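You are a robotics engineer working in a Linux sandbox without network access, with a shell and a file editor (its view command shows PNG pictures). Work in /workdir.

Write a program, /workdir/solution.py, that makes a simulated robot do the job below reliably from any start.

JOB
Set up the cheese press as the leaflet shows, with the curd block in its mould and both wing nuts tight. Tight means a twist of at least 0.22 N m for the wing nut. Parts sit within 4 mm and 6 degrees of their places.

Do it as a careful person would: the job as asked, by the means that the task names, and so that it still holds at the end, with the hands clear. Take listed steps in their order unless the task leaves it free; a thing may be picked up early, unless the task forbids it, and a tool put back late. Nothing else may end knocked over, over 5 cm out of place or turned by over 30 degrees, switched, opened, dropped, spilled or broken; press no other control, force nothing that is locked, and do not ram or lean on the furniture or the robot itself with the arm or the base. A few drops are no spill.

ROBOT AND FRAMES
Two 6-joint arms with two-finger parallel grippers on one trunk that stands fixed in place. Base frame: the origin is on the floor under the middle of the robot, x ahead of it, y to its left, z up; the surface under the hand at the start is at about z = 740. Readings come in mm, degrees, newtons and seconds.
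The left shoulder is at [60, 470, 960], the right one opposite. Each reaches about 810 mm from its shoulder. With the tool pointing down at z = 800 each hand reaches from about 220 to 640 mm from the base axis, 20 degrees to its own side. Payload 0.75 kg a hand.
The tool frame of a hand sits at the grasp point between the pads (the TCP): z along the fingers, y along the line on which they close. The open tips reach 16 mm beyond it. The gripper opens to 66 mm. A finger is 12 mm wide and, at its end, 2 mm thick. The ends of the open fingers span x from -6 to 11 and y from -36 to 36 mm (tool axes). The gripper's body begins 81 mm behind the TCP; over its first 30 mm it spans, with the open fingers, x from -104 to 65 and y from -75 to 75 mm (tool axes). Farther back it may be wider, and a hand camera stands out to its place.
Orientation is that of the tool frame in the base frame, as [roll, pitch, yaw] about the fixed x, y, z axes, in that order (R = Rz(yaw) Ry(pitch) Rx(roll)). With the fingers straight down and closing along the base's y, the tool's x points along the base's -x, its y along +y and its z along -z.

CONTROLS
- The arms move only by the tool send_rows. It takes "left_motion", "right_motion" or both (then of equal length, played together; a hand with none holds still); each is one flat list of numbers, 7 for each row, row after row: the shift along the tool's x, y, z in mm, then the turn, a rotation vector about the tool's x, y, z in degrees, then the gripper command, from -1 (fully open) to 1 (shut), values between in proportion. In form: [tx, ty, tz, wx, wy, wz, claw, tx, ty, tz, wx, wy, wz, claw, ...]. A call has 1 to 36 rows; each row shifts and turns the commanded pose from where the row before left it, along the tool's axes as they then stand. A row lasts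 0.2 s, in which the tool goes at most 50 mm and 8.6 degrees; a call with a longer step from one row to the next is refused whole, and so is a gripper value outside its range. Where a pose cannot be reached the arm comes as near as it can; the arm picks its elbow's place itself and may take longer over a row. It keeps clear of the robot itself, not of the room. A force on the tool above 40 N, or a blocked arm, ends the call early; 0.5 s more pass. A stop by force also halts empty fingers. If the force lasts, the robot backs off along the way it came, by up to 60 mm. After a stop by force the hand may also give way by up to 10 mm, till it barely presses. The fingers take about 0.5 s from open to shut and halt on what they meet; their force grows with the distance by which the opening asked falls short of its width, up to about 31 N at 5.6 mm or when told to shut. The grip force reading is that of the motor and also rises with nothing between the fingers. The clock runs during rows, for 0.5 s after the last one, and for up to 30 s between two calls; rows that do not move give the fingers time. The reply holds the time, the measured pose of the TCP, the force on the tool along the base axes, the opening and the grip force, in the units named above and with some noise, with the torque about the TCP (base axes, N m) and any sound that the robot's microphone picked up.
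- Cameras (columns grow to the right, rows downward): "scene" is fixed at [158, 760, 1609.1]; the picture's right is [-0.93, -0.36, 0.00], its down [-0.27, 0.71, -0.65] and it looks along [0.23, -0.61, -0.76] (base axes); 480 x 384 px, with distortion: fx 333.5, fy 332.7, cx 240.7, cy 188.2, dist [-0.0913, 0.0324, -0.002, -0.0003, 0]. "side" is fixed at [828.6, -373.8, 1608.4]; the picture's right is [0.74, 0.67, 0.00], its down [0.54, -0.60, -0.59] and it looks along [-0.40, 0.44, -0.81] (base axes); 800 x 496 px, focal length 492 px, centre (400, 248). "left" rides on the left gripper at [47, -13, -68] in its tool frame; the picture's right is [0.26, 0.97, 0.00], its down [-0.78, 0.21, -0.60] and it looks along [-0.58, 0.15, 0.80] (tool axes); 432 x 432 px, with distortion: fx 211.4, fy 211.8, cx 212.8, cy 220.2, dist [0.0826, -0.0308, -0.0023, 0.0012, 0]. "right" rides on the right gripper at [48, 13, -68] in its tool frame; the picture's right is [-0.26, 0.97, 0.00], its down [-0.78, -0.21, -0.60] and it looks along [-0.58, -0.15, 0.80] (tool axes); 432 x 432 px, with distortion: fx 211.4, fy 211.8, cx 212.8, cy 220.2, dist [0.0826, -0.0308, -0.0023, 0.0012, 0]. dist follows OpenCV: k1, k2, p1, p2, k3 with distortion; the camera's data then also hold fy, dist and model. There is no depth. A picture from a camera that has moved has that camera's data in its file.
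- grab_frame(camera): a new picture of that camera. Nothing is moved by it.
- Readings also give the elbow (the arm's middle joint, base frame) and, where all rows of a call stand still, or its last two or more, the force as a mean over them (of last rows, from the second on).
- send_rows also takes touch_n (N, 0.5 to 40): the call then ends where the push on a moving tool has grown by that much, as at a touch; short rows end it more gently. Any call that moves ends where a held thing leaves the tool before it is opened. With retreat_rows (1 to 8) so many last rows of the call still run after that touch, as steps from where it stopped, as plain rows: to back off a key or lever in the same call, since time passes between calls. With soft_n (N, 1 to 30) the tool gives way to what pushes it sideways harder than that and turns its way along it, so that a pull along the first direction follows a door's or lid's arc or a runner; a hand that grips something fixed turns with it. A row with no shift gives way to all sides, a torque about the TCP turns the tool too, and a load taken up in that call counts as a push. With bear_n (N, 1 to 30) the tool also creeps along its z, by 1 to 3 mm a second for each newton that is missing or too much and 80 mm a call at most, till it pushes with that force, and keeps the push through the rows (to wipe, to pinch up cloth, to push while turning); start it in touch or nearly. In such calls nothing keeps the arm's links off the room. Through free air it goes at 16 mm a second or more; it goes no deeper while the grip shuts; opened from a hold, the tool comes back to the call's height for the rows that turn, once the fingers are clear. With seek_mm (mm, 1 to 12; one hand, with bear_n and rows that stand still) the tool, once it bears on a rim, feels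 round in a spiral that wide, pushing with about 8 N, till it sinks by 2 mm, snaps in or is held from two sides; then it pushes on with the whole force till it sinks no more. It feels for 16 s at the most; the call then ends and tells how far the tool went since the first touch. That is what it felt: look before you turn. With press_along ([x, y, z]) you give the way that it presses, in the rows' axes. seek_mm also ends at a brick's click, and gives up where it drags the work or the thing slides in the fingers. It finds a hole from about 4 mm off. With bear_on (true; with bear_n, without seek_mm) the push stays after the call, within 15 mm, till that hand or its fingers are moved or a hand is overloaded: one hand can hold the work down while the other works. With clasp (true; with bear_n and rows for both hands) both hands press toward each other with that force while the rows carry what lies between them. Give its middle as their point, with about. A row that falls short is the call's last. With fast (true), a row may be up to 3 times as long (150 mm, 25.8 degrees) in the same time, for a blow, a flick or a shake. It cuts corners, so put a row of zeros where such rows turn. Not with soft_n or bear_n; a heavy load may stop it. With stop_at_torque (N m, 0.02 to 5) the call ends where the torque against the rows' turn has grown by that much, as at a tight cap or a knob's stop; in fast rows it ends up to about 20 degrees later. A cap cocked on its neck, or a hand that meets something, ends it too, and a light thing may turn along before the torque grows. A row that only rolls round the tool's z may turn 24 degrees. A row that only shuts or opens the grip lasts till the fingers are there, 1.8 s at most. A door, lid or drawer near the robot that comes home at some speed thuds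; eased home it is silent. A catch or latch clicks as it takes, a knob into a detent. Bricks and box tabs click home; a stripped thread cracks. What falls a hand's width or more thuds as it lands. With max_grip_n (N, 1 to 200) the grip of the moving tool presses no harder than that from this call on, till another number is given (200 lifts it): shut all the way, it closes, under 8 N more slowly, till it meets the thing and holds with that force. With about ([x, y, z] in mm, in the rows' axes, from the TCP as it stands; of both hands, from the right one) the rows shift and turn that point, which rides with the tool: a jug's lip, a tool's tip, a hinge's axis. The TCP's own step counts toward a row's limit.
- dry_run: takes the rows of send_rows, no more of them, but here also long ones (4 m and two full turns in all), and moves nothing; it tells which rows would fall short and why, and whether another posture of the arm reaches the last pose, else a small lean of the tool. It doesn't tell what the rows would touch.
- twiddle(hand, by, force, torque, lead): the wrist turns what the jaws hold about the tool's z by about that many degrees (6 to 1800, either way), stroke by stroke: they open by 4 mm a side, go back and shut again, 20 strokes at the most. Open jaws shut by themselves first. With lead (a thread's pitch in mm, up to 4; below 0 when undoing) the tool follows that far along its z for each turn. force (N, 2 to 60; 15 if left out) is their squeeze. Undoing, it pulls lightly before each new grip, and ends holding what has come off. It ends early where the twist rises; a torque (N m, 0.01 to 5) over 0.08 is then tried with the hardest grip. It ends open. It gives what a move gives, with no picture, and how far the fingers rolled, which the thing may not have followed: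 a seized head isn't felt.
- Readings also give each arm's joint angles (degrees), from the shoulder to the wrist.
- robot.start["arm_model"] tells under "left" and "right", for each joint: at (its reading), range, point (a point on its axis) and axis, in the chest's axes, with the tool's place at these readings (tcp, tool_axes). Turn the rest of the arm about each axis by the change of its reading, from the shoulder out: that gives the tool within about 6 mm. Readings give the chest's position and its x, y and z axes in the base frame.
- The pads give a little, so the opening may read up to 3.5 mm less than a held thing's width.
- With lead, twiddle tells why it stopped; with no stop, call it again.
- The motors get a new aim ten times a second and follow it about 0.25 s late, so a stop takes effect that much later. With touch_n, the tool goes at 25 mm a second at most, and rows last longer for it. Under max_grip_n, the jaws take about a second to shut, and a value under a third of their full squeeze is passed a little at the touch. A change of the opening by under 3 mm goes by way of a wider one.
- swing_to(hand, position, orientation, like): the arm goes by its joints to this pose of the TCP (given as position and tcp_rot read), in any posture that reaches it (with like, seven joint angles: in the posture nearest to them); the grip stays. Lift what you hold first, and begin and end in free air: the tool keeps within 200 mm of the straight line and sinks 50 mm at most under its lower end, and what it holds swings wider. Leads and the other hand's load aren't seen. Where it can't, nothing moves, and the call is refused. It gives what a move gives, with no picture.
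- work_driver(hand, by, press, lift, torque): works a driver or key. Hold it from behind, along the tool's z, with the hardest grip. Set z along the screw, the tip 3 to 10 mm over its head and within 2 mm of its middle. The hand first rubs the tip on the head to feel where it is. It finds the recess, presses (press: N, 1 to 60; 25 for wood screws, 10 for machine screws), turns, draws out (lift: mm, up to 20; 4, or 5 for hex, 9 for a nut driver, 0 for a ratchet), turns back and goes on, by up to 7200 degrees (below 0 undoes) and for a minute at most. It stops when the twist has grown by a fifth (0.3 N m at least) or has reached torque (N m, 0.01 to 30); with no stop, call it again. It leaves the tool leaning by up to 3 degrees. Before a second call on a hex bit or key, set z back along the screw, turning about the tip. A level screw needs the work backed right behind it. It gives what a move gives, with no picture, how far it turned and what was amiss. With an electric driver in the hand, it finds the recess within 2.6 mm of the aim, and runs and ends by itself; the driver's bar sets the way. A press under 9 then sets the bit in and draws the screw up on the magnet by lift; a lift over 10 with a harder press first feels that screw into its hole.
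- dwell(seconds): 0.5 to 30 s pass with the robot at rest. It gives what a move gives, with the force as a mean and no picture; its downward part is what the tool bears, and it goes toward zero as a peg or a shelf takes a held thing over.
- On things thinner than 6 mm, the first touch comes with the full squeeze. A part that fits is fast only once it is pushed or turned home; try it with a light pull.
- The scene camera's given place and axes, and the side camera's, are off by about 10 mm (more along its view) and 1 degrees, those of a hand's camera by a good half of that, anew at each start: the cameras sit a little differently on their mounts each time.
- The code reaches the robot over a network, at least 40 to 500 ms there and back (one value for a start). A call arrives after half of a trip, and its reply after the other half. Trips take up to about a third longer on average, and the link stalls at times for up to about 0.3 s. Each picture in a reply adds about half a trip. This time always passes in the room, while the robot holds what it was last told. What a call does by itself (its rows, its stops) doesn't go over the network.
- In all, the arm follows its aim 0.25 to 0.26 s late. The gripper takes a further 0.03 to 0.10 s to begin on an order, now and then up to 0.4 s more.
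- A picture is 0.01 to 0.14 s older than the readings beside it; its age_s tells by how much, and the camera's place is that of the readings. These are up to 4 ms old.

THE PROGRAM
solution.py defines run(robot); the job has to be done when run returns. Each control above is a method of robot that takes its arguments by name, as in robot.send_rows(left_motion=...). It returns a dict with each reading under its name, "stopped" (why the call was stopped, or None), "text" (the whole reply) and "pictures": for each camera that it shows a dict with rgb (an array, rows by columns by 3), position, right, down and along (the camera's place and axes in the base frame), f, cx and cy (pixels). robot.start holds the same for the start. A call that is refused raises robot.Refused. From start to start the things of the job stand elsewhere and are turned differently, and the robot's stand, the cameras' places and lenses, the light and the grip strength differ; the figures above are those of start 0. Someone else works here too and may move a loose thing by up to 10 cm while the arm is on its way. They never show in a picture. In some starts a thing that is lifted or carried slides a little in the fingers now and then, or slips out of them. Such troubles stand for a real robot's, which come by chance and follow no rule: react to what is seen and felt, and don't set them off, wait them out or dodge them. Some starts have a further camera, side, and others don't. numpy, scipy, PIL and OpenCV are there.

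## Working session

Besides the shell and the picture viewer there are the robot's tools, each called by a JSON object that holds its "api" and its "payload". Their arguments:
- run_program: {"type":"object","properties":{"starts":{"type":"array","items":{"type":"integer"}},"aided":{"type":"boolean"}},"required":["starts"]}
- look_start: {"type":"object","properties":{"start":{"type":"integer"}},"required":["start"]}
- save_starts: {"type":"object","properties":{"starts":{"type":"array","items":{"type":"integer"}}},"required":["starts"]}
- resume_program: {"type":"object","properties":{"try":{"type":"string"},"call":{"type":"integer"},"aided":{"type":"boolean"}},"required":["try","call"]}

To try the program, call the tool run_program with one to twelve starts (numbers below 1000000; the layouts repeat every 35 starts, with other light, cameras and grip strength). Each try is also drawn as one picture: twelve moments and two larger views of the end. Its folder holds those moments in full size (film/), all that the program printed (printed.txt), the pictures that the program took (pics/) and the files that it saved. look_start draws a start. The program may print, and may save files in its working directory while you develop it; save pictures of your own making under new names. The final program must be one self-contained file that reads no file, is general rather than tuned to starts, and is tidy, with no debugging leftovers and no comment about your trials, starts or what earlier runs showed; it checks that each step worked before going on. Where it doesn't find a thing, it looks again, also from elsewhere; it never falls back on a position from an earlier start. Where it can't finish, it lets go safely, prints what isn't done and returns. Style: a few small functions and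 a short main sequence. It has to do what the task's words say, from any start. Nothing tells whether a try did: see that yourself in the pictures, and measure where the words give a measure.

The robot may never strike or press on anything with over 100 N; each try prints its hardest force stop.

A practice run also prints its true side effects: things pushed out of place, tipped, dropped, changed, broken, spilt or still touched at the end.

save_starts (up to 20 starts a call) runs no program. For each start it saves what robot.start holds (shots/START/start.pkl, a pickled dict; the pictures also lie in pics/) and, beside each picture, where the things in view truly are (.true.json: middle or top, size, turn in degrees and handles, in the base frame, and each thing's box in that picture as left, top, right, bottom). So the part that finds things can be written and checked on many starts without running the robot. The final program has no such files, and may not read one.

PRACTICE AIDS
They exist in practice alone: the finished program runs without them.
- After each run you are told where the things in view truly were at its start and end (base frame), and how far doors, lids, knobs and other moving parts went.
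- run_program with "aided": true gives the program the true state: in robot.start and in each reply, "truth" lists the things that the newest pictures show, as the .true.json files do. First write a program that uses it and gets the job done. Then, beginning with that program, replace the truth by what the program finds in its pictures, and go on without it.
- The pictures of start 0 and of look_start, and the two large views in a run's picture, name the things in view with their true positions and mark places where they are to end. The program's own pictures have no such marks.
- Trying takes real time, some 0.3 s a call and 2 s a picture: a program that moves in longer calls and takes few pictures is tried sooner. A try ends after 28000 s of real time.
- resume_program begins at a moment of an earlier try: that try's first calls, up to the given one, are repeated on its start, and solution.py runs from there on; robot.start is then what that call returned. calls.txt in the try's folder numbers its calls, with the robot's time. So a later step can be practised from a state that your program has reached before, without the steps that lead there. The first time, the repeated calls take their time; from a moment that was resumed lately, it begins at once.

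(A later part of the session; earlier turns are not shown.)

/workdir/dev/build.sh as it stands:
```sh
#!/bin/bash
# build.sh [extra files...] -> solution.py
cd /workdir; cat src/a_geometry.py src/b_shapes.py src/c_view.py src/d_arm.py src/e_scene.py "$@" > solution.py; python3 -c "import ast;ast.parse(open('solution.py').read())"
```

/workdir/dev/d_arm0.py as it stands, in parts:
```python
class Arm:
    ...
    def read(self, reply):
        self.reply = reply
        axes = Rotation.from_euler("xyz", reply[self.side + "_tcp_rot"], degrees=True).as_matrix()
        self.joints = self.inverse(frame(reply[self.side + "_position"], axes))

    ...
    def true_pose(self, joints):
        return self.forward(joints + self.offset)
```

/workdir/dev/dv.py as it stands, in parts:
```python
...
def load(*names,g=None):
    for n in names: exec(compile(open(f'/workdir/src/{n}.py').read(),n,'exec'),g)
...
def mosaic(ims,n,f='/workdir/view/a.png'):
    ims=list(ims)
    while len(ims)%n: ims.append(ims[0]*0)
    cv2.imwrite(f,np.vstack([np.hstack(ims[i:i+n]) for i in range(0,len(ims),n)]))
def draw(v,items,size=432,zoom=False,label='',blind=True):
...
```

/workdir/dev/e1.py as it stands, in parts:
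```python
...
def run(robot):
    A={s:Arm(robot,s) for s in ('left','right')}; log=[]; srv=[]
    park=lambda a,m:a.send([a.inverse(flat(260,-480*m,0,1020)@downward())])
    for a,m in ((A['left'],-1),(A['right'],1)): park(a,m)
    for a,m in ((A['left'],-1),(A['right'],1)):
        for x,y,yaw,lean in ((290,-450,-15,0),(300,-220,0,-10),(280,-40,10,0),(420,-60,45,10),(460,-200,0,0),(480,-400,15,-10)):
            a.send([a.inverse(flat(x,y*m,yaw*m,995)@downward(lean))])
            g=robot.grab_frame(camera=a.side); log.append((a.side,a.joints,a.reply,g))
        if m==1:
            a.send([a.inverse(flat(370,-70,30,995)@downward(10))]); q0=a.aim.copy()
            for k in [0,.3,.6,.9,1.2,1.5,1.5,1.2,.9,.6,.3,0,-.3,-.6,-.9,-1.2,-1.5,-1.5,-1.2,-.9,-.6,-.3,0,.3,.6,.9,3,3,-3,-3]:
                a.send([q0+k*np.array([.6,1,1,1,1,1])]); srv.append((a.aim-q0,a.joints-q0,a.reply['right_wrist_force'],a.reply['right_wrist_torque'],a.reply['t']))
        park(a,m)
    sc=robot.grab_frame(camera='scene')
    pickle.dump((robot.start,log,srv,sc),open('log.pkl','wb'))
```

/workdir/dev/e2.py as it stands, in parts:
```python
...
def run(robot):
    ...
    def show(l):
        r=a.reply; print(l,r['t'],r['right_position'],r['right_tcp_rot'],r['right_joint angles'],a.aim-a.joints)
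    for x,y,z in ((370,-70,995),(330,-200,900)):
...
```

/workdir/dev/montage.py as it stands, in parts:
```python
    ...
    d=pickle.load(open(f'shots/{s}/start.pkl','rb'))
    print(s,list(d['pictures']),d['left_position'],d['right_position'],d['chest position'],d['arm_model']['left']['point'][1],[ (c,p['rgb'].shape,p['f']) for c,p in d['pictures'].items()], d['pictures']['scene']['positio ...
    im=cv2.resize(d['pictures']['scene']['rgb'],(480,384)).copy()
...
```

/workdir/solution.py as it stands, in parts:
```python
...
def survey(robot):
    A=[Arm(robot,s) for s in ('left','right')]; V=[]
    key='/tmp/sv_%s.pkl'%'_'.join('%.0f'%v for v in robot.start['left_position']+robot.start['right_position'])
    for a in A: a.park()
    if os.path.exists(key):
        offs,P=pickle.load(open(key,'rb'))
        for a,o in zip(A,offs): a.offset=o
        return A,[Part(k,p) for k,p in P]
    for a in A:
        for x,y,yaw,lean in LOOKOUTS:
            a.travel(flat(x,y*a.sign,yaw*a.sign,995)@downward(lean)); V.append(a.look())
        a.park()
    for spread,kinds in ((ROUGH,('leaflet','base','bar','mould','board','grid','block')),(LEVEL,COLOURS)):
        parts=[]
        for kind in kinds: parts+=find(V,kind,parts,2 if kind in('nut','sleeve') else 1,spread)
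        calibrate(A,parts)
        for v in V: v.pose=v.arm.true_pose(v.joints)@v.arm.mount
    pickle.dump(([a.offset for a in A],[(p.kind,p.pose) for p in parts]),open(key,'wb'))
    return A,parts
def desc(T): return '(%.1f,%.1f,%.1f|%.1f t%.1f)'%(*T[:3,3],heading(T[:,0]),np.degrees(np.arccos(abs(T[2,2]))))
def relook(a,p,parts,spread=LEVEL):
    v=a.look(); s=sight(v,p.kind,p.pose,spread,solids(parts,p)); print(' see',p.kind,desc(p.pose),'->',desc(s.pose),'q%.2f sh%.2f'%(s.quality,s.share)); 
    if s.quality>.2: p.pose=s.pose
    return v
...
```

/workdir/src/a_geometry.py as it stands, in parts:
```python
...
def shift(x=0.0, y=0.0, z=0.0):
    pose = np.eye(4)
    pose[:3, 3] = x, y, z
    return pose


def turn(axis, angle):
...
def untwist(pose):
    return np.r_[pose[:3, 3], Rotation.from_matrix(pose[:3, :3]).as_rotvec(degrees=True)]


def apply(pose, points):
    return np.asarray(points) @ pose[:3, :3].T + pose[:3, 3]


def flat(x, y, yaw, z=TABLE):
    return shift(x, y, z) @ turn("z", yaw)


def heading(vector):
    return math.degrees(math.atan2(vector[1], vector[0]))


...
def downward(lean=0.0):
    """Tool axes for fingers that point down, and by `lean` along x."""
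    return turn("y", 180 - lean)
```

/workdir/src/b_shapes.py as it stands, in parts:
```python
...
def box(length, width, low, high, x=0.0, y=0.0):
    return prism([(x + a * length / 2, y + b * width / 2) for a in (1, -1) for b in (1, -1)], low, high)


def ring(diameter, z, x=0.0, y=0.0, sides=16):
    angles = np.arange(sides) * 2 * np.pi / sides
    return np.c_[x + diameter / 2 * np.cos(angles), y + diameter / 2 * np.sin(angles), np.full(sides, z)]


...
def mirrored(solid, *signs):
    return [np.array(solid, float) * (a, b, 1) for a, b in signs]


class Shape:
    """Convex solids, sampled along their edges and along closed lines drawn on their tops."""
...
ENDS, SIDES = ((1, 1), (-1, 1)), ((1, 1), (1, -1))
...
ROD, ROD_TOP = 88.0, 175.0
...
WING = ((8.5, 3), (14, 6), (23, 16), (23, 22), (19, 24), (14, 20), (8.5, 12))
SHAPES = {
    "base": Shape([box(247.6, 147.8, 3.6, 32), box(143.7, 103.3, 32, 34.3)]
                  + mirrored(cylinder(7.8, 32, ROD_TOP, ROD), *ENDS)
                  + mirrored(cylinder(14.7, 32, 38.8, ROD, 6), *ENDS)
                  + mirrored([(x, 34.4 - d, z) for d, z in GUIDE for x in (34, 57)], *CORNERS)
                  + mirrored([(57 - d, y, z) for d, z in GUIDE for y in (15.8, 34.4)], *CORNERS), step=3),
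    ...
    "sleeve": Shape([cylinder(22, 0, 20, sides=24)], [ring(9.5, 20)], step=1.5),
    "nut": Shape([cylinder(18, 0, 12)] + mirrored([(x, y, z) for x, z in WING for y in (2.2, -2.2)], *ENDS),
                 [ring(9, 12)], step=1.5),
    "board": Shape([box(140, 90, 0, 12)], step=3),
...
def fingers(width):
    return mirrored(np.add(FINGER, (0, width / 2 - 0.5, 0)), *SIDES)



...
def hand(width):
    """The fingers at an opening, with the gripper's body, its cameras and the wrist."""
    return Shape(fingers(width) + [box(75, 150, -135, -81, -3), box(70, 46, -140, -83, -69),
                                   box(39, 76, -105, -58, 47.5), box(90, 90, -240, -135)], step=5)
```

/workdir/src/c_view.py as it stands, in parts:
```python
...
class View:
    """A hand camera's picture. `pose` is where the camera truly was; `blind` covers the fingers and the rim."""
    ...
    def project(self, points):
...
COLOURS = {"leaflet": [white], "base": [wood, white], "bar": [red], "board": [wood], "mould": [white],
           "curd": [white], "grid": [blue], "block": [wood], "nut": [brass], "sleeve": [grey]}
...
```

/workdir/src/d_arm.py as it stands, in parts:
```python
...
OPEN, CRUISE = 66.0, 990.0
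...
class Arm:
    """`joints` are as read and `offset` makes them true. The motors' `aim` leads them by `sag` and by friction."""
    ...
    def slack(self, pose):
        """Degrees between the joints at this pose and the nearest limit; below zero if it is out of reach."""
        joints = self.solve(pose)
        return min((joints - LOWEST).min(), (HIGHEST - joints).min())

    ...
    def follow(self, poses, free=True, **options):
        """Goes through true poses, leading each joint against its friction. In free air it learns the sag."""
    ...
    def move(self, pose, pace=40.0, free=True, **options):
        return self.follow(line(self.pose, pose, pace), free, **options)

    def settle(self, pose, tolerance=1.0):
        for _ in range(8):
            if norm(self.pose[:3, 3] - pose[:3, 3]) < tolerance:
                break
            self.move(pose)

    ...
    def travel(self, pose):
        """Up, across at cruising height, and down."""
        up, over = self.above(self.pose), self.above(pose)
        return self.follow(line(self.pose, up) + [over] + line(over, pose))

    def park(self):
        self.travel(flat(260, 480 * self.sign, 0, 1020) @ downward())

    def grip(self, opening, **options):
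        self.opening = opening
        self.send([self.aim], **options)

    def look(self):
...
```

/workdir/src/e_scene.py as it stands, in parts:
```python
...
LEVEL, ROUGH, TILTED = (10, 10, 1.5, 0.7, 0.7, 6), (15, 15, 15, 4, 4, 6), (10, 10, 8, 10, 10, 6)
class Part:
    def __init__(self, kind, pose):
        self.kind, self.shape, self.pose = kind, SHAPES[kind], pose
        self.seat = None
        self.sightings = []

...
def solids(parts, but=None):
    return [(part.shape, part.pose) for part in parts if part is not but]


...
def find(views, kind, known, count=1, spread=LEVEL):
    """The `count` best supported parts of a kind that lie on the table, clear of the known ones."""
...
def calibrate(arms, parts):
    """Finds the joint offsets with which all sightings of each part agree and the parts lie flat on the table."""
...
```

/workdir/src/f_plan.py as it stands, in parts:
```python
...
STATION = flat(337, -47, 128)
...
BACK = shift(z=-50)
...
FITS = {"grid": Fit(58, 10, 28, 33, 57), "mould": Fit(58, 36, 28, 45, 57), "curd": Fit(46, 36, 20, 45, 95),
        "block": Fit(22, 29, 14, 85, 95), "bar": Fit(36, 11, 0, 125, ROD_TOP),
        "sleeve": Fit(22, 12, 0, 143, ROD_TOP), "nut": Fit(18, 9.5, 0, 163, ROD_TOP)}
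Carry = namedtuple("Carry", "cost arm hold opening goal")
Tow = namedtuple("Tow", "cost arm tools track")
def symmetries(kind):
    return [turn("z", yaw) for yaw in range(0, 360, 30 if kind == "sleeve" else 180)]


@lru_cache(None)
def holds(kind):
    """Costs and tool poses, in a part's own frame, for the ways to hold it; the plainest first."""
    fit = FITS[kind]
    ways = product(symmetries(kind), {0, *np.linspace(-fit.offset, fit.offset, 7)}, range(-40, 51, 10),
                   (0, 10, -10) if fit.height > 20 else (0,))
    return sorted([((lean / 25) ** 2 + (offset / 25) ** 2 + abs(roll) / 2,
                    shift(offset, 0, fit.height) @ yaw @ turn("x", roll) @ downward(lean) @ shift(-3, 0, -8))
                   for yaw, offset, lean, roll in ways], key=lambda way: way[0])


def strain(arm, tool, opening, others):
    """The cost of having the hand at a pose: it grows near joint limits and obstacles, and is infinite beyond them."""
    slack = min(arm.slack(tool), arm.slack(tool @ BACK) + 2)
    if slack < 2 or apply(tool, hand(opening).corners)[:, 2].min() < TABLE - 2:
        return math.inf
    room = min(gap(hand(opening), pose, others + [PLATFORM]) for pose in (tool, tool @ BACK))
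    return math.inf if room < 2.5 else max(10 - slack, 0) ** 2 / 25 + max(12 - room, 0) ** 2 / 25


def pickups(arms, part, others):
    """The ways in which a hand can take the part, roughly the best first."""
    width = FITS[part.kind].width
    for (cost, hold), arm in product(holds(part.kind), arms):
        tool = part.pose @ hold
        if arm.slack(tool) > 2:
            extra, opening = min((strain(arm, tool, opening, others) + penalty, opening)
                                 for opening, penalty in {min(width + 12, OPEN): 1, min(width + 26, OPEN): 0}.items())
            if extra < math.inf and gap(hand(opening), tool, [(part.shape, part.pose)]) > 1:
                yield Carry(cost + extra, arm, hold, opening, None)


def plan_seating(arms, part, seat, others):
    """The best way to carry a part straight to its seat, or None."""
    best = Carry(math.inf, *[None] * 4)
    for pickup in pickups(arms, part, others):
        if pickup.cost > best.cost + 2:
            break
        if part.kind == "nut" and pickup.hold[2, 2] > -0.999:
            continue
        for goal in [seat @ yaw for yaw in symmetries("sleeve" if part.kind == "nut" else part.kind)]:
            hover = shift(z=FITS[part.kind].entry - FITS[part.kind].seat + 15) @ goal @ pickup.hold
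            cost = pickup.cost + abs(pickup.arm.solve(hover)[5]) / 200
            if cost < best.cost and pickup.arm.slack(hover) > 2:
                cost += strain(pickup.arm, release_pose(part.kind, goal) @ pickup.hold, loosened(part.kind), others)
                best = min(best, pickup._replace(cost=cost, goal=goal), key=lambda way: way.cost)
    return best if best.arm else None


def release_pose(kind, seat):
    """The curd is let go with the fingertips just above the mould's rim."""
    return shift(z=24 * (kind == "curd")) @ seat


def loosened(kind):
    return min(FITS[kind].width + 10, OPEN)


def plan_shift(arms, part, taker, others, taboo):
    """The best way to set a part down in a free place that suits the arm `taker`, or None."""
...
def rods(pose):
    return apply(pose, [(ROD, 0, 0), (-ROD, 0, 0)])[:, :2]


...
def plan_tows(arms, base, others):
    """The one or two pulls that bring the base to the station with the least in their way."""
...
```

{"api": "run_program", "payload": {"starts": [0]}}

```text
start 0: the program ran to its end; ended at 27 s after 9 calls; force stops 0; side effects: none; picture: runs/012_start0/film.png
truly, at the start (base frame, mm): press base middle [501.0, 44.0, 827.0], turned 8.0 degrees; drain grid middle [525.0, 228.0, 746.0], turned -131.0 degrees; cheese mould middle [450.0, 363.0, 765.0], turned 28.0 degrees; curd block middle [459.0, 534.0, 772.0], turned 130.0 degrees; press block middle [301.0, -108.0, 760.0], turned -159.0 degrees; cross bar middle [376.0, -235.0, 749.0], turned -2.0 degrees; spacer sleeve middle [551.0, -316.0, 750.0], turned 72.0 degrees; spacer sleeve middle [250.0, 99.0, 750.0], turned -51.0 degrees; wing nut middle [332.0, 134.0, 752.0], turned -102.0 degrees; wing nut middle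 [548.0, -208.0, 752.0], turned 49.0 degrees
truly, at the end (base frame, mm): press base middle [501.0, 44.0, 827.0], turned 8.0 degrees; drain grid middle [525.0, 228.0, 746.0], turned -131.0 degrees; cheese mould middle [450.0, 363.0, 765.0], turned 28.0 degrees; curd block middle [459.0, 534.0, 772.0], turned 130.0 degrees; press block middle [301.0, -108.0, 760.0], turned -159.0 degrees; cross bar middle [376.0, -235.0, 749.0], turned -2.0 degrees; spacer sleeve middle [551.0, -316.0, 750.0], turned 72.0 degrees; spacer sleeve middle [250.0, 99.0, 750.0], turned -51.0 degrees; wing nut middle [332.0, 134.0, 752.0], turned -102.0 degrees; wing nut middle [548.0, -208.0, 752.0], turned 49.0 degrees
```

```bash
cd /workdir; cat > dev/g1.py <<'E'
import sys; sys.path.insert(0,'dev')
from dv import *
V,p=pickle.load(open(glob.glob('runs/012*/v.pkl')[0],'rb')); ims=[]
for rgb,pose,T in V:
    v=View(dict(p,rgb=np.clip(255*(rgb/255.)**.6,0,255).astype(np.uint8))); v.pose=pose; ims.append(draw(v,[(hand(66),T,(0,255,0))],size=520,zoom=True))
mosaic(ims,3)
E
python3 dev/g1.py
```

```text
(no output)
```

View /workdir/view/a.png

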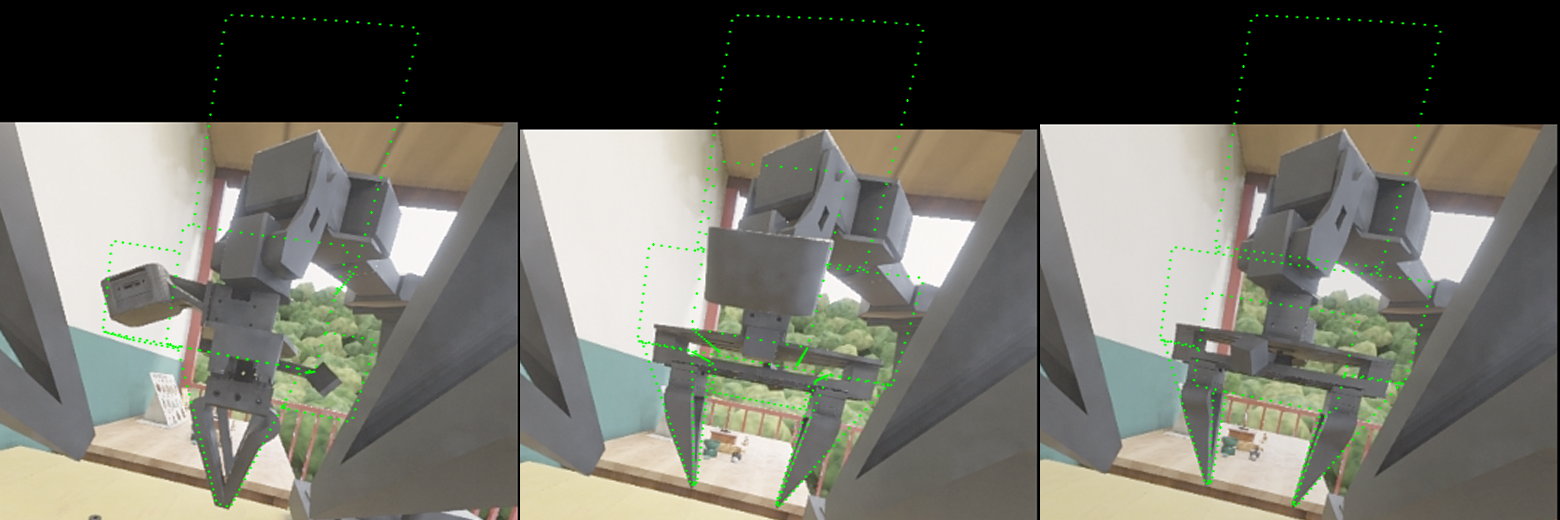

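```bash
cd /workdir; cat > dev/g2.py <<'E'
import sys; sys.path.insert(0,'dev')
from dv import *
V,p=pickle.load(open(glob.glob('runs/012*/v.pkl')[0],'rb')); ims=[]
a,z=np.meshgrid(np.arange(-120,90,.4),np.arange(-190,20,.4))
for (rgb,pose,T),P in ((V[0],np.dstack([a,a*0+15,z])),(V[2],np.dstack([a*0+55,a+15,z]))):
    v=View(dict(p,rgb=rgb)); v.pose=pose
    im=cv2.remap(np.clip(255*(rgb/255.)**.6,0,255).astype(np.uint8)[...,::-1].copy(),v.project(apply(T,P)).astype(np.float32),None,cv2.INTER_CUBIC)
    for k in range(-180,90,20):
        c=int((k+120-(15 if ims else 0))/.4); r=int((k+190)/.4)
        for j in range(-180,20,20): cv2.circle(im,(c,int((j+190)/.4)),1,(0,255,0),-1)
        cv2.putText(im,str(k),(c-10,10),0,.35,(0,0,255)); cv2.putText(im,str(k),(0,r+3),0,.35,(0,0,255))
    ims.append(im); print(apply(inv(T),pose[:3,3]))
mosaic(ims,2)
E
python3 dev/g2.py
```

```text
[ 12.04 231.05 -74.13]
[234.26 -16.78 -63.33]
```

View /workdir/view/a.png

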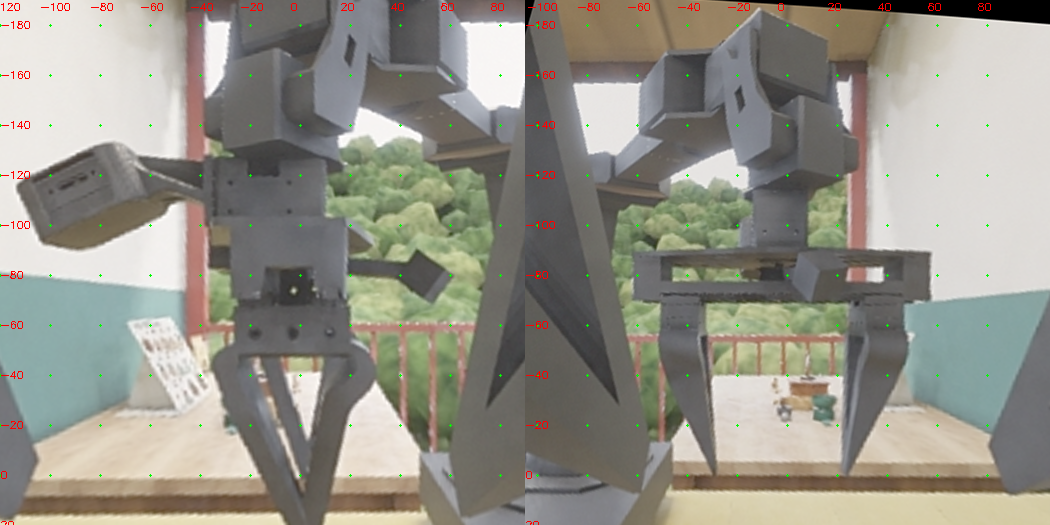

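```bash
cd /workdir; python3 - <<'E'
p='/workdir/src/b_shapes.py'; s=open(p).read()
s=s[:s.index('@lru_cache(None)\ndef hand')]+'''@lru_cache(None)
def hand(width):
    """The fingers at an opening, with the gripper's rail, the wrist, the block on one side and the camera on the other."""
    knuckle = [(x, y + width / 2, -42) for x in (-27, 27) for y in (4, 22)]
    return Shape([np.r_[finger, wide] for finger, wide in zip(fingers(width), mirrored(knuckle, *SIDES))]
                 + [box(58, 150, -105, -76, -4), box(76, 70, -240, -105)]
                 + [slab(((-100, -90), (-108, -118), (-64, -137), (-35, -128), (-35, -110), (-72, -90)), 48),
                    slab(((25, -80), (54, -69), (65, -82), (51, -94), (25, -90)), 50)], step=5)
'''
s=s.replace('''def ring(''','''def slab(profile, thickness):
    return np.array([(x, y, z) for x, z in profile for y in (thickness / 2, -thickness / 2)], float)


def ring(''')
s=s.replace("mirrored([(x, y, z) for x, z in WING for y in (2.2, -2.2)], *ENDS),\n                 [ring(9, 12)]","mirrored(slab(WING, 4.4), *ENDS), [ring(9, 12)]")
open(p,'w').write(s)
p='/workdir/src/f_plan.py'; s=open(p).read()
a=s.index('@lru_cache(None)\ndef holds'); b=s.index('def strain')
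s=s[:a]+'''@lru_cache(None)
def holds(kind):
    """Ways to hold a part, the plainest first: the cost, and in the part's frame the tool before and after it shuts.

    The pads straighten a part that they meet a little askew, which lends the arm some more reach."""
    fit, ways = FITS[kind], []
    skews = [("z", 0)] + [("x", 10), ("x", -10)] * (fit.height > 20) + [("z", 30), ("z", -30)] * (kind == "nut")
    for yaw, offset, lean, skew in product(symmetries(kind), {*np.linspace(-fit.offset, fit.offset, 9)}, range(-40, 51, 10), skews):
        place, tool = shift(offset, 0, fit.height) @ yaw, downward(lean) @ shift(-3, 0, -8)
        ways.append(((lean / 25) ** 2 + (offset / 25) ** 2 + 5 * bool(skew[1]), place @ turn(*skew) @ tool, place @ tool))
    return sorted(ways, key=lambda way: way[0])


'''+s[b:]
s=s.replace('"cost arm hold opening goal"','"cost arm approach hold opening goal"')
s=s.replace("for (cost, hold), arm in product(holds(part.kind), arms):\n        tool = part.pose @ hold","for (cost, approach, hold), arm in product(holds(part.kind), arms):\n        tool = part.pose @ approach")
s=s.replace("Carry(cost + extra, arm, hold, opening, None)","Carry(cost + extra, arm, approach, hold, opening, None)").replace("[None] * 4","[None] * 5")
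open(p,'w').write(s)
E
export OMP_NUM_THREADS=1 OPENBLAS_NUM_THREADS=1; (timeout 550 python3 dev/p1.py $(seq 0 2 34) > /tmp/p1a.txt &  timeout 550 python3 dev/p1.py $(seq 1 2 34) > /tmp/p1b.txt; wait); sort -n /tmp/p1a.txt /tmp/p1b.txt | sed -E 's/@[-0-9,]+//g; s/ (mould=l10\/0\.[0-9]|curd=l0\/3\.[0-9]|block=r0\/0\.[0-9]|bar=r0\/0\.[0-9]|sleeve=r0\/1\.[0-9]|nut=[rl]0\/3\.[0-9])//g; s/\/[0-4]\.[0-9]//g; s/(TOW.)[0-9.]+/\1/g'
```

```text
0 block>r0 nut>l0 TOWl TOWl grid>l0 grid>l0 grid>l0 grid>l0 bar=r20 sleeve=l10 [16s]
1 mould>l0 nut>r0 nut>r0 TOWr TOWl grid>l10 grid>l0 grid>l0 grid>l0 sleeve=r20 [15s]
2 bar>r0 sleeve>r0 TOWr TOWl grid>l0 grid>l0 grid>l0 grid>l0 sleeve=r10 nut>l40/9.9 [17s]
3 grid>l0 bar>r0 nut>r0 nut>r0 TOWl TOWr grid>l0 grid>l0 grid>l0 grid>l0 [17s]
4 grid>l0 TOWl TOWr grid>l0 grid>l0 grid>l0 grid>l0 **bar FAR [14s]
5 block>r0 sleeve>l20 nut>l10 nut>r0 TOWr TOWl grid>l0 grid>l0 grid>l0 grid>l0 sleeve=l0 [14s]
6 grid>l0 block>l0 TOWl TOWr grid>l0 grid>l0 grid>l0 grid>l0 block=l0 bar=r30 nut=r0/10.0 [25s]
7 sleeve>r0 nut>r0 TOWl TOWr curd>l0 grid>l0 grid>l10 grid>l10 grid>l10 **bar FAR sleeve=r10 [17s]
8 TOWl TOWr grid>l20 grid>l0 grid>l0 grid>l0 bar=r10 sleeve=r10 nut>r40/6.6 [14s]
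9 sleeve>r0 TOWl TOWr curd>l0 grid>l0 grid>l0 grid>l0 grid>l0 sleeve=r40/5.6 [18s]
10 block>r0 TOWr TOWl grid>l0 grid>l0 grid>l0 grid>l0 **bar FAR sleeve=r40/6.7 [8s]
11 mould>l0 TOWl TOWr grid>l0 grid>l0 grid>l0 grid>l0 [19s]
12 mould>l0 sleeve>r0 TOWl TOWr grid>l0 grid>l0 grid>l0 grid>l0 block>r30/11.9 **bar FAR [12s]
13 block>r0 TOWl TOWr grid>l0 grid>l0 grid>l0 grid>l0 **nut FAR **nut FAR [10s]
14 mould>l10 block>r0 TOWl TOWr grid>l0 grid>l0 grid>l0 grid>l0 bar=r10 [18s]
15 block>r10 nut>r0 TOWr TOWl grid>l0 grid>l0 grid>l0 grid>l0 bar=r10 [17s]
16 nut>r0 nut>l10 TOWl TOWl curd>l0 grid>l0 grid>l0 grid>l0 grid>l0 mould>l30/10.8 **bar FAR [18s]
17 block>r0 sleeve>r0 nut>r0 TOWl TOWr curd>l10 grid>l10 grid>l0 grid>l0 grid>l0 **bar FAR sleeve=r10 [11s]
18 TOWl TOWl curd>l20 **grid FAR **block FAR bar=r20 [19s]
19 block>l0 sleeve>r0 TOWl TOWr curd>l10 grid>l0 grid>l0 grid>l0 grid>l0 block=l0 **bar FAR **nut FAR [14s]
20 mould>l0 bar>r0 nut>r0 nut>l0 TOWr TOWl grid>l0 grid>l0 grid>l0 grid>l0 block=r20 [13s]
21 block>r0 sleeve>r0 nut>l30/11.7 TOWr TOWl grid>l0 grid>l0 grid>l0 grid>l0 bar=r20 [18s]
22 block>r0 bar>r30 TOWl TOWl grid>l0 grid>l0 grid>l0 grid>l0 [19s]
23 block>r0 TOWr grid>l30/7.1 grid>l0 grid>l0 grid>l0 curd=l10 **bar FAR sleeve=r20 sleeve=r20 [9s]
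24 block>r0 sleeve>r0 sleeve>r0 nut>r0 TOWr TOWl grid>l0 grid>l0 grid>l0 grid>l0 bar=r40/8.2 [26s]
25 mould>l0 block>r0 TOWl TOWr grid>l0 grid>l0 grid>l0 grid>l0 sleeve=r10 sleeve=r30 [13s]
26 nut>l0 TOWl TOWr grid>l0 grid>l0 grid>l0 grid>l0 **bar FAR nut>l10/8.7 nut>l10/8.0 nut>l10/8.0 nut>l10/8.0 **nut FAR [23s]
27 block>r0 nut>r0 TOWl TOWl grid>l0 grid>l0 grid>l0 grid>l0 **bar FAR sleeve=l40/6.1 nut>r20 [13s]
28 sleeve>r0 nut>r10 nut>r0 TOWl TOWr grid>l0 grid>l0 grid>l0 grid>l0 block>r40/6.7 [26s]
29 block>r0 TOWl TOWr curd>l20 grid>l10 grid>l0 grid>l0 grid>l0 **bar FAR **nut FAR [18s]
30 sleeve>r0 TOWl TOWr grid>l0 grid>l0 grid>l0 grid>l0 **bar FAR nut>l20/6.8 [20s]
31 sleeve>r0 nut>r0 TOWl TOWr curd>l0 grid>l0 grid>l0 grid>l0 grid>l0 **bar FAR [18s]
32 TOWr TOWl grid>l0 grid>l0 grid>l0 grid>l0 bar>r50/8.8 [17s]
33 bar>r0 TOWl TOWr **grid FAR curd=l0/8.1 [12s]
34 mould>l0 bar>r0 sleeve>r0 sleeve>r0 TOWl TOWr grid>l0 grid>l0 grid>l0 grid>l0 nut=r0/5.1 [20s]
```

```bash
cd /workdir; python3 - <<'E'
p='/workdir/src/f_plan.py'; s=open(p).read()
s=s.replace('return shift(z=24 * (kind == "curd")) @ seat','return shift(z=24 * (kind == "curd")) @ seat')
s=s.replace("strain(pickup.arm, release_pose(part.kind, goal) @ pickup.hold,","strain(pickup.arm, shift(z=5) @ release_pose(part.kind, goal) @ pickup.hold,")
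open(p,'w').write(s)
E
cat > src/g_work.py <<'E'

# ---------------------------------------------------------------- the work

LOOKOUTS = ((290, 450, 15, 0), (300, 220, 0, -10), (280, 40, -10, 0), (420, 60, -45, 10), (460, 200, 0, 0), (480, 400, -15, -10))
COUNTS = {kind: 1 + (kind in ("sleeve", "nut")) for kind in COLOURS}
NEAR, HELD = (6, 6, 2.5, 0.7, 0.7, 5), (3, 0.4, 3, 0.7, 5, 0.7)


class Stuck(Exception):
    """The job cannot go on."""


class Bench:
    def __init__(self, robot):
        self.robot, self.parts = robot, []
        self.arms = [Arm(robot, side) for side in ("left", "right")]
        for arm in self.arms:
            arm.park()
        self.busy = self.arms[1]

    def use(self, arm):
        if arm is not self.busy:
            self.busy.park()
        self.busy = arm
        return arm

    def nearer(self, spot):
        return min(self.arms, key=lambda arm: norm(arm.shoulder[:2] - spot))

    def loose(self, kind):
        return [part for part in self.parts if part.kind == kind and part.seat is None]

    @property
    def base(self):
        return self.loose("base")[0]

    # ------------------------------------------------------------ looking

    def sweep(self):
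        views = []
        for arm, (x, y, yaw, lean) in product(self.arms, LOOKOUTS):
            self.use(arm).travel(flat(x, y * arm.sign, yaw * arm.sign, CRUISE + 5) @ downward(lean))
            views.append(arm.look())
        return views

    def search(self, views, kinds=COUNTS, spread=LEVEL):
        for kind in kinds:
            missing = COUNTS[kind] - sum(part.kind == kind for part in self.parts)
            self.parts += find(views, kind, self.parts, missing, spread) if missing else []

    def survey(self):
        """Finds the parts, and with their help the arms' joint offsets."""
        views = self.sweep()
        for kinds, spread in ((("leaflet", "base", "bar", "mould", "board", "grid", "block"), ROUGH), (COUNTS, LEVEL)):
            self.parts = []
            self.search(views, kinds, spread)
            calibrate(self.arms, self.parts)
            for view in views:
                view.pose = view.arm.true_pose(view.joints) @ view.arm.mount

    def peer(self, spot, swing=0):
        """A picture of a spot on the table, from cruising height."""
        arm = self.use(self.nearer(spot))
        bearing, distance = arm.bearing(spot), norm(spot - arm.shoulder[:2])
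        radius = np.clip(distance - 90, 260, 520)
        lean = np.clip((distance - radius - 90) / 6, -25, 15)
        arm.travel(flat(*arm.shoulder[:2], bearing - swing / 4, CRUISE) @ shift(radius) @ turn("z", swing) @ downward(lean))
        return arm.look()

    def refit(self, view, part, spread=NEAR):
        """Corrects a part's pose by a picture. False if it does not show where it should."""
        spread = np.maximum(spread, (0, 0, 4, 6, 6, 0)) if part.kind == "curd" else spread
        found = sight(view, part.kind, part.pose, spread, solids(self.parts, part))
        if found.quality < 0.25 or found.share < 0.15:
            return False
        part.pose = found.pose
        for other in self.parts:
            if other.seat is not None:
                other.pose = self.base.pose @ other.seat
        return True

    def relocate(self, part):
        """Looks for a part where it was believed to be, then round about, then everywhere."""
        views = [self.peer(part.spot)]
        if self.refit(views[0], part, LEVEL):
            return
        self.parts.remove(part)
        count = len(self.parts)
        self.search(views + [self.peer(part.spot, swing) for swing in (40, -40)], [part.kind])
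        if len(self.parts) == count:
            self.search(self.sweep(), [part.kind])

    # ------------------------------------------------------------ handling

    def pick(self, part, way):
        """Takes a part as planned, after a close look. False if it was not there or was not caught."""
        arm, planned = self.use(way.arm), part.pose
        arm.opening = way.opening
        arm.travel(planned @ way.approach @ BACK)
        if not self.refit(arm.look(), part):
            self.relocate(part)
            return False
        part.pose = min((part.pose @ yaw for yaw in symmetries(part.kind)), key=lambda pose: norm(pose - planned))
        tool = part.pose @ way.approach
        if norm(part.pose[:3, 3] - planned[:3, 3]) > 10 or arm.slack(tool) < 0:
            return False
        arm.move(tool @ shift(z=-25))
        arm.settle(tool @ shift(z=-25), 1.2)
        arm.move(tool, 10)
        arm.settle(tool, 1.5)
        part.hold = way.hold @ shift(*(inv(tool) @ arm.pose)[:3, 3] * (1, 0, 1))
        arm.grip(0, max_grip_n=12 if part.kind == "curd" else 200)
        if not self.holding(arm, part):
            arm.grip(way.opening)
            arm.move(tool @ BACK)
            self.relocate(part)
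            return False
        arm.move(shift(z=50) @ arm.pose, 20)
        return True

    def holding(self, arm, part):
        return -5 < arm.width - FITS[part.kind].width < 3

    def inspect(self, arm, part):
        """Measures how the part lies in the hand, and returns the picture."""
        view = arm.look()
        found = view.fit(part.shape, arm.pose @ inv(part.hold), HELD)
        part.pose, part.hold = found.pose, inv(found.pose) @ arm.pose
        return view

    def let_go(self, arm, part):
        part.pose, part.hold = arm.pose @ inv(part.hold), None
        arm.grip(loosened(part.kind), max_grip_n=200)
        arm.move(arm.pose @ BACK, 20)

    def put_down(self, arm, part, goal):
        arm.travel(shift(z=30) @ goal @ part.hold)
        self.inspect(arm, part)
        arm.move(shift(z=8) @ goal @ part.hold)
        arm.move(shift(z=-2) @ goal @ part.hold, 5, free=False)
        self.let_go(arm, part)
        part.pose = flat(*part.spot, heading(part.pose[:, 0]))
        if not self.refit(arm.look(), part):
            self.relocate(part)

    def insert(self, arm, part, seat):
        """Lowers the held part to its seat on the base. Where it catches, tries again a little to the side."""
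        fit = FITS[part.kind]
        rise = fit.entry - fit.seat
        depth = rise - 1 if part.kind == "nut" else release_pose(part.kind, np.eye(4))[2, 3]

        def tool(height, aside=(0, 0)):
            return shift(*aside, height) @ self.base.pose @ seat @ part.hold

        arm.travel(tool(rise + 25))
        for attempt in range(9):
            aside = apply(turn("z", 137 * attempt), (0.8 * attempt ** 0.5, 0, 0))[:2]
            arm.move(tool(rise + 25))
            self.refit(self.inspect(arm, part), self.base)
            arm.move(tool(rise + 4, aside))
            arm.settle(tool(rise + 4, aside), 0.6)
            arm.move(tool(depth - 3, aside), 5, free=False)
            if arm.pose[2, 3] - tool(depth)[2, 3] < 2.5:
                return True
        return False

    def tow(self, tow):
        """Pinches a rod and draws the base along."""
        arm, base, planned = self.use(tow.arm), self.base, self.base.pose
        arm.opening = 40
        arm.travel(shift(z=85) @ tow.tools[0])
        if not self.refit(arm.look(), base):
            return self.relocate(base)
        slip = min(rods(base.pose) - rods(tow.track[0])[0], key=norm)
        if norm(slip) > 12:
            return
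        tools = [shift(*slip * k) @ tool for k, tool in zip(np.linspace(1, 0, len(tow.tools)), tow.tools)]
        arm.move(tools[0])
        arm.settle(tools[0], 1.5)
        arm.grip(0)
        lead = np.zeros(3)
        for tool in tools[1:] + tools[-1:] * 2:
            if not 4 < arm.width < 11 or arm.slack(shift(*lead) @ tool) < 0 or not arm.follow([shift(*lead) @ tool], free=False):
                break
            lead += 0.6 * (tool[:3, 3] - arm.pose[:3, 3])
            lead *= min(1, 70 / norm(lead))
        arm.move(arm.pose, free=False)
        base.pose = tow.track[np.argmin([norm(tool[:3, 3] - arm.pose[:3, 3]) for tool in tools])]
        arm.grip(40)
        arm.move(shift(z=85) @ arm.pose)
        self.relocate(base)

    # ------------------------------------------------------------ steps

    def move_aside(self, part, taker, taboo=()):
        way = plan_shift(self.arms, part, taker, solids(self.parts, part), list(taboo))
        if not way:
            self.draw_near(part)
        elif self.pick(part, way):
            self.put_down(way.arm, part, way.goal)

    def fetch_base(self):
        for _ in range(20):
            if min(norm(ends - rods(STATION), axis=1).max() for ends in permutations(rods(self.base.pose))) < 13:
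                return
            tow, track, blocking = plan_tows(self.arms, self.base, [part for part in self.parts if part is not self.base])
            if blocking:
                self.move_aside(blocking[0], self.nearer(blocking[0].spot), track)
            else:
                self.tow(tow)
        raise Stuck("the base cannot be brought within reach")

    def install(self, kind, side=0):
        for _ in range(12):
            along = side * ROD * np.sign(self.base.pose[1, 0])
            seat = self.base.pose @ shift(along, 0, FITS[kind].seat)
            ways = [(plan_seating(self.arms, part, seat, solids(self.parts, part)), part) for part in self.loose(kind)]
            way, part = min(ways, key=lambda pair: pair[0].cost if pair[0] else 100 + norm(pair[1].spot - seat[:2, 3]))
            if not way:
                self.move_aside(part, self.nearer(seat[:2, 3] if side < 0 else part.spot))
                continue
            seat = inv(self.base.pose) @ way.goal
            if self.pick(part, way):
                if not self.insert(way.arm, part, seat):
                    raise Stuck(f"the {kind} does not go in")
                if kind == "nut":
                    return way.arm, part
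                self.let_go(way.arm, part)
                part.seat, part.pose = seat, self.base.pose @ seat
                return
        raise Stuck(f"the {kind} cannot be fitted")
E
python3 - <<'E'
p='/workdir/src/e_scene.py'; s=open(p).read()
s=s.replace("        self.seat = None\n","        self.seat = self.hold = None\n")
open(p,'w').write(s)
E
cat > dev/x_common.py <<'E'

# ---- dev helpers
import pickle,os,time,functools
np.set_printoptions(suppress=True,linewidth=200,precision=1)
def desc(T): return '(%.1f,%.1f,%.1f|%.1f t%.1f)'%(*T[:3,3],heading(T[:,0]),np.degrees(np.arccos(min(1,abs(T[2,2])))))
def st(a,l,goal=None):
    r=a.reply; log(l,'t%.0f'%r['t'],desc(a.pose),'err',None if goal is None else a.pose[:3,3]-goal[:3,3],'F',np.array(r[a.side+'_wrist_force']),'M',r[a.side+'_wrist_torque'],'w',a.width,r['stopped'] or '')
_log=open('trace.txt','w',buffering=1); _d=[0]; _calls=[0]; _pics=[]
def log(*a): print('%4d'%_calls[0],' '*_d[0],*a,file=_log)
def fmt(x):
    if isinstance(x,Part): return x.kind+desc(x.pose)
    if isinstance(x,Arm): return x.side[0].upper()
    if isinstance(x,Carry): return f'{x.arm.side[0].upper()}{np.degrees(np.arccos(min(1,-x.hold[2,2]))):.0f} c{x.cost:.1f} ->'+desc(x.goal)
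    if isinstance(x,Tow): return f'{x.arm.side[0].upper()} c{x.cost:.1f} ->'+desc(x.track[-1])
    if isinstance(x,np.ndarray): return desc(x) if x.shape==(4,4) else str(x)
    if isinstance(x,(View,list,tuple,dict)): return ''
    return str(x)
def traced(cls,name):
    f=getattr(cls,name)
    @functools.wraps(f)
    def g(self,*a,**k):
        log(name,*[fmt(x) for x in a]); _d[0]+=1
        try: r=f(self,*a,**k)
        finally: _d[0]-=1
        if r is False: log(name,'FAILED')
        return r
    setattr(cls,name,g)
for n in ('relocate','pick','put_down','insert','tow','install','let_go','sweep','draw_near','screw','fetch_base'):
    if hasattr(Bench,n): traced(Bench,n)
def _wrap(cls,name,after):
    f=getattr(cls,name)
    def g(self,*a,**k):
        r=f(self,*a,**k); after(self,r,*a,**k); return r
    setattr(cls,name,g)
def _read(self,r,reply):
    if reply is not self.robot.start: _calls[0]+=1
    if reply['stopped']: log('STOP',self.side,reply['stopped'][:110])
_wrap(Arm,'read',_read)
def _look(self,v): _calls[0]+=1; v.n=_calls[0]; v.items=[]; _pics.append(v)
_wrap(Arm,'look',_look)
_refit=Bench.refit
def refit(self,view,part,*a,**k):
    p=part.pose; q=[]; global sight; s0=sight
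    def s1(*a,**k): r=s0(*a,**k); q.append(r); return r
    sight=s1
    try: r=_refit(self,view,part,*a,**k)
    finally: sight=s0
    b=max(q,key=lambda s:s.quality); log('see',part.kind,untwist(inv(p)@b.pose),'q%.2f sh%.2f'%(b.quality,b.share),'' if r else 'MISS'); view.items.append((part.kind,b.pose)); return r
Bench.refit=refit
_inspect=Bench.inspect
def inspect(self,arm,part):
    h=part.hold; v=_inspect(self,arm,part)
    if v is not None: log('held',part.kind,untwist(h@inv(part.hold)),'w',arm.width); v.items.append((part.kind,part.pose))
    return v
Bench.inspect=inspect
_survey=Bench.survey
def survey(self):
    s=self.robot.start; key='/tmp/sv_%s.pkl'%'_'.join('%.0f'%v for v in s['left_position']+s['right_position'])
    if os.path.exists(key) and CACHE:
        offs,P=pickle.load(open(key,'rb')); self.parts=[Part(k,p) for k,p in P]
        for a,o in zip(self.arms,offs): a.offset=o
    else:
        _survey(self); pickle.dump(([a.offset for a in self.arms],[(p.kind,p.pose) for p in self.parts]),open(key,'wb'))
    log('survey',*[fmt(p) for p in self.parts],*[a.offset for a in self.arms])
Bench.survey=survey; CACHE=True
def dump():
    pickle.dump([dict(n=v.n,rgb=v.rgb,f=v.focal[0],fy=v.focal[1],cx=v.centre[0],cy=v.centre[1],dist=v.dist,pose=v.pose,blind=v.blind>.1,items=v.items,side=v.arm.side,joints=v.joints) for v in _pics],open('views.pkl','wb'))
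def save(b,name):
    pickle.dump(([{k:v for k,v in vars(a).items() if k not in('robot','reply')} for a in b.arms],[(p.kind,p.pose,p.seat,p.hold) for p in b.parts],b.arms.index(b.busy)),open(name,'wb')); log('SAVED',name)
def restore(robot,name):
    A,P,i=pickle.load(open(name,'rb')); b=Bench.__new__(Bench); b.robot=robot; b.arms=[]; b.parts=[]
    for d in A: a=Arm.__new__(Arm); vars(a).update(d); a.robot=robot; a.read(robot.start); b.arms.append(a)
    for k,p,s,h in P: q=Part(k,p); q.seat=s; q.hold=h; b.parts.append(q)
    b.busy=b.arms[i]; return b
E
cat > dev/e5.py <<'E'
def run(robot):
    b=Bench(robot)
    try:
        b.survey()
        if len(b.loose('sleeve'))<2: b.parts.append(Part('sleeve',flat(553,-312,0)))
        b.fetch_base()
        for k,s in (('grid',0),('mould',0),('curd',0),('block',0),('bar',0),('sleeve',-1),('sleeve',1)): b.install(k,s)
        save(b,'/tmp/s0a.pkl')
        a,p=b.install('nut',-1); st(a,'nut'); save(b,'/tmp/s0b.pkl')
    finally: dump()
E
cat > dev/vw.py <<'E'
# vw.py RUN n1 n2 ... : overlays of the traced pictures -> view/a.png
import sys; sys.path.insert(0,'dev')
from dv import *
args=[a for a in sys.argv[2:] if a[0]!='-']; opt=[a for a in sys.argv[2:] if a[0]=='-']
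V=pickle.load(open(glob.glob(f'runs/{sys.argv[1]}*/views.pkl')[0],'rb')); ims=[]
for d in V:
    if str(d['n']) in args:
        v=View(d); v.pose=d['pose']; v.blind=d['blind'].astype(np.float32)
        ims.append(draw(v,[(SHAPES[k],p,(0,255,0) if i==0 else (255,0,255)) for i,(k,p) in enumerate(d['items']) if '-n' not in opt],zoom='-z' in opt,label=str(d['n']),blind=False))
mosaic(ims,min(len(ims),4 if len(ims)!=6 else 3))
E
sed -i 's#src/e_scene.py#src/e_scene.py src/f_plan.py src/g_work.py#' dev/build.sh; dev/build.sh dev/x_common.py dev/e5.py; git add -A >/dev/null; git commit -qm wip; python3 dev/p1.py 0
```

```text
0 block>r0/1.8@360,-370 nut>l0/0.6@390,200 TOWl5.6 TOWl2.9 grid>l0/1.6@300,290 grid>l0/0.0@300,290 grid>l0/0.0@300,290 grid>l0/0.0@300,290 mould=l10/0.3 curd=l0/0.7 block=r0/0.4 bar=r20/1.2 sleeve=r0/0.1 sleeve=l10/1.8 nut=r0/0.7 nut=l0/0.7 [8s]bash: git: command not found
bash: git: command not found
```

{"api": "run_program", "payload": {"starts": [0], "aided": true}}

```text
start 0: the program crashed; ended at 451 s after 304 calls; force stops 3, the hardest at 44 N; side effects: none; picture: runs/013_start0/film.png
truly, at the start (base frame, mm): press base middle [501.0, 44.0, 827.0], turned 8.0 degrees; drain grid middle [525.0, 228.0, 746.0], turned -131.0 degrees; cheese mould middle [450.0, 363.0, 765.0], turned 28.0 degrees; curd block middle [459.0, 534.0, 772.0], turned 130.0 degrees; press block middle [301.0, -108.0, 760.0], turned -159.0 degrees; cross bar middle [376.0, -235.0, 749.0], turned -2.0 degrees; spacer sleeve middle [551.0, -316.0, 750.0], turned 72.0 degrees; spacer sleeve middle [250.0, 99.0, 750.0], turned -51.0 degrees; wing nut middle [332.0, 134.0, 752.0], turned -102.0 degrees; wing nut middle [548.0, -208.0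, 752.0], turned 49.0 degrees
truly, at the end (base frame, mm): press base middle [330.0, -57.0, 827.0], turned -53.0 degrees; drain grid middle [302.0, 286.0, 746.0], turned 143.0 degrees; cheese mould middle [450.0, 363.0, 765.0], turned 28.0 degrees; curd block middle [459.0, 534.0, 772.0], turned 130.0 degrees; press block middle [445.0, -372.0, 760.0], turned 14.0 degrees; cross bar middle [353.0, -286.0, 749.0], turned -148.0 degrees; spacer sleeve middle [551.0, -316.0, 750.0], turned 72.0 degrees; spacer sleeve middle [250.0, 99.0, 750.0], turned -51.0 degrees; wing nut middle [387.0, 197.0, 752.0], turned 139.0 degrees; wing nut middle [548.0, -208.0, 752.0], turned 49.0 degrees; curd board middle [533.0, 516.0, 746.0], turned -76.0 degrees
Traceback (most recent call last):
  File "solution.py", line 1072, in run
    for k,s in (('grid',0),('mould',0),('curd',0),('block',0),('bar',0),('sleeve',-1),('sleeve',1)): b.install(k,s)
                                                                                                     ~~~~~~~~~^^^^^
  File "solution.py", line 1014, in g
    try: r=f(self,*a,**k)
           ~^^^^^^^^^^^^^
  File "solution.py", line 991, in install
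    raise Stuck(f"the {kind} cannot be fitted")
<run_path>.Stuck: the grid cannot be fitted
```

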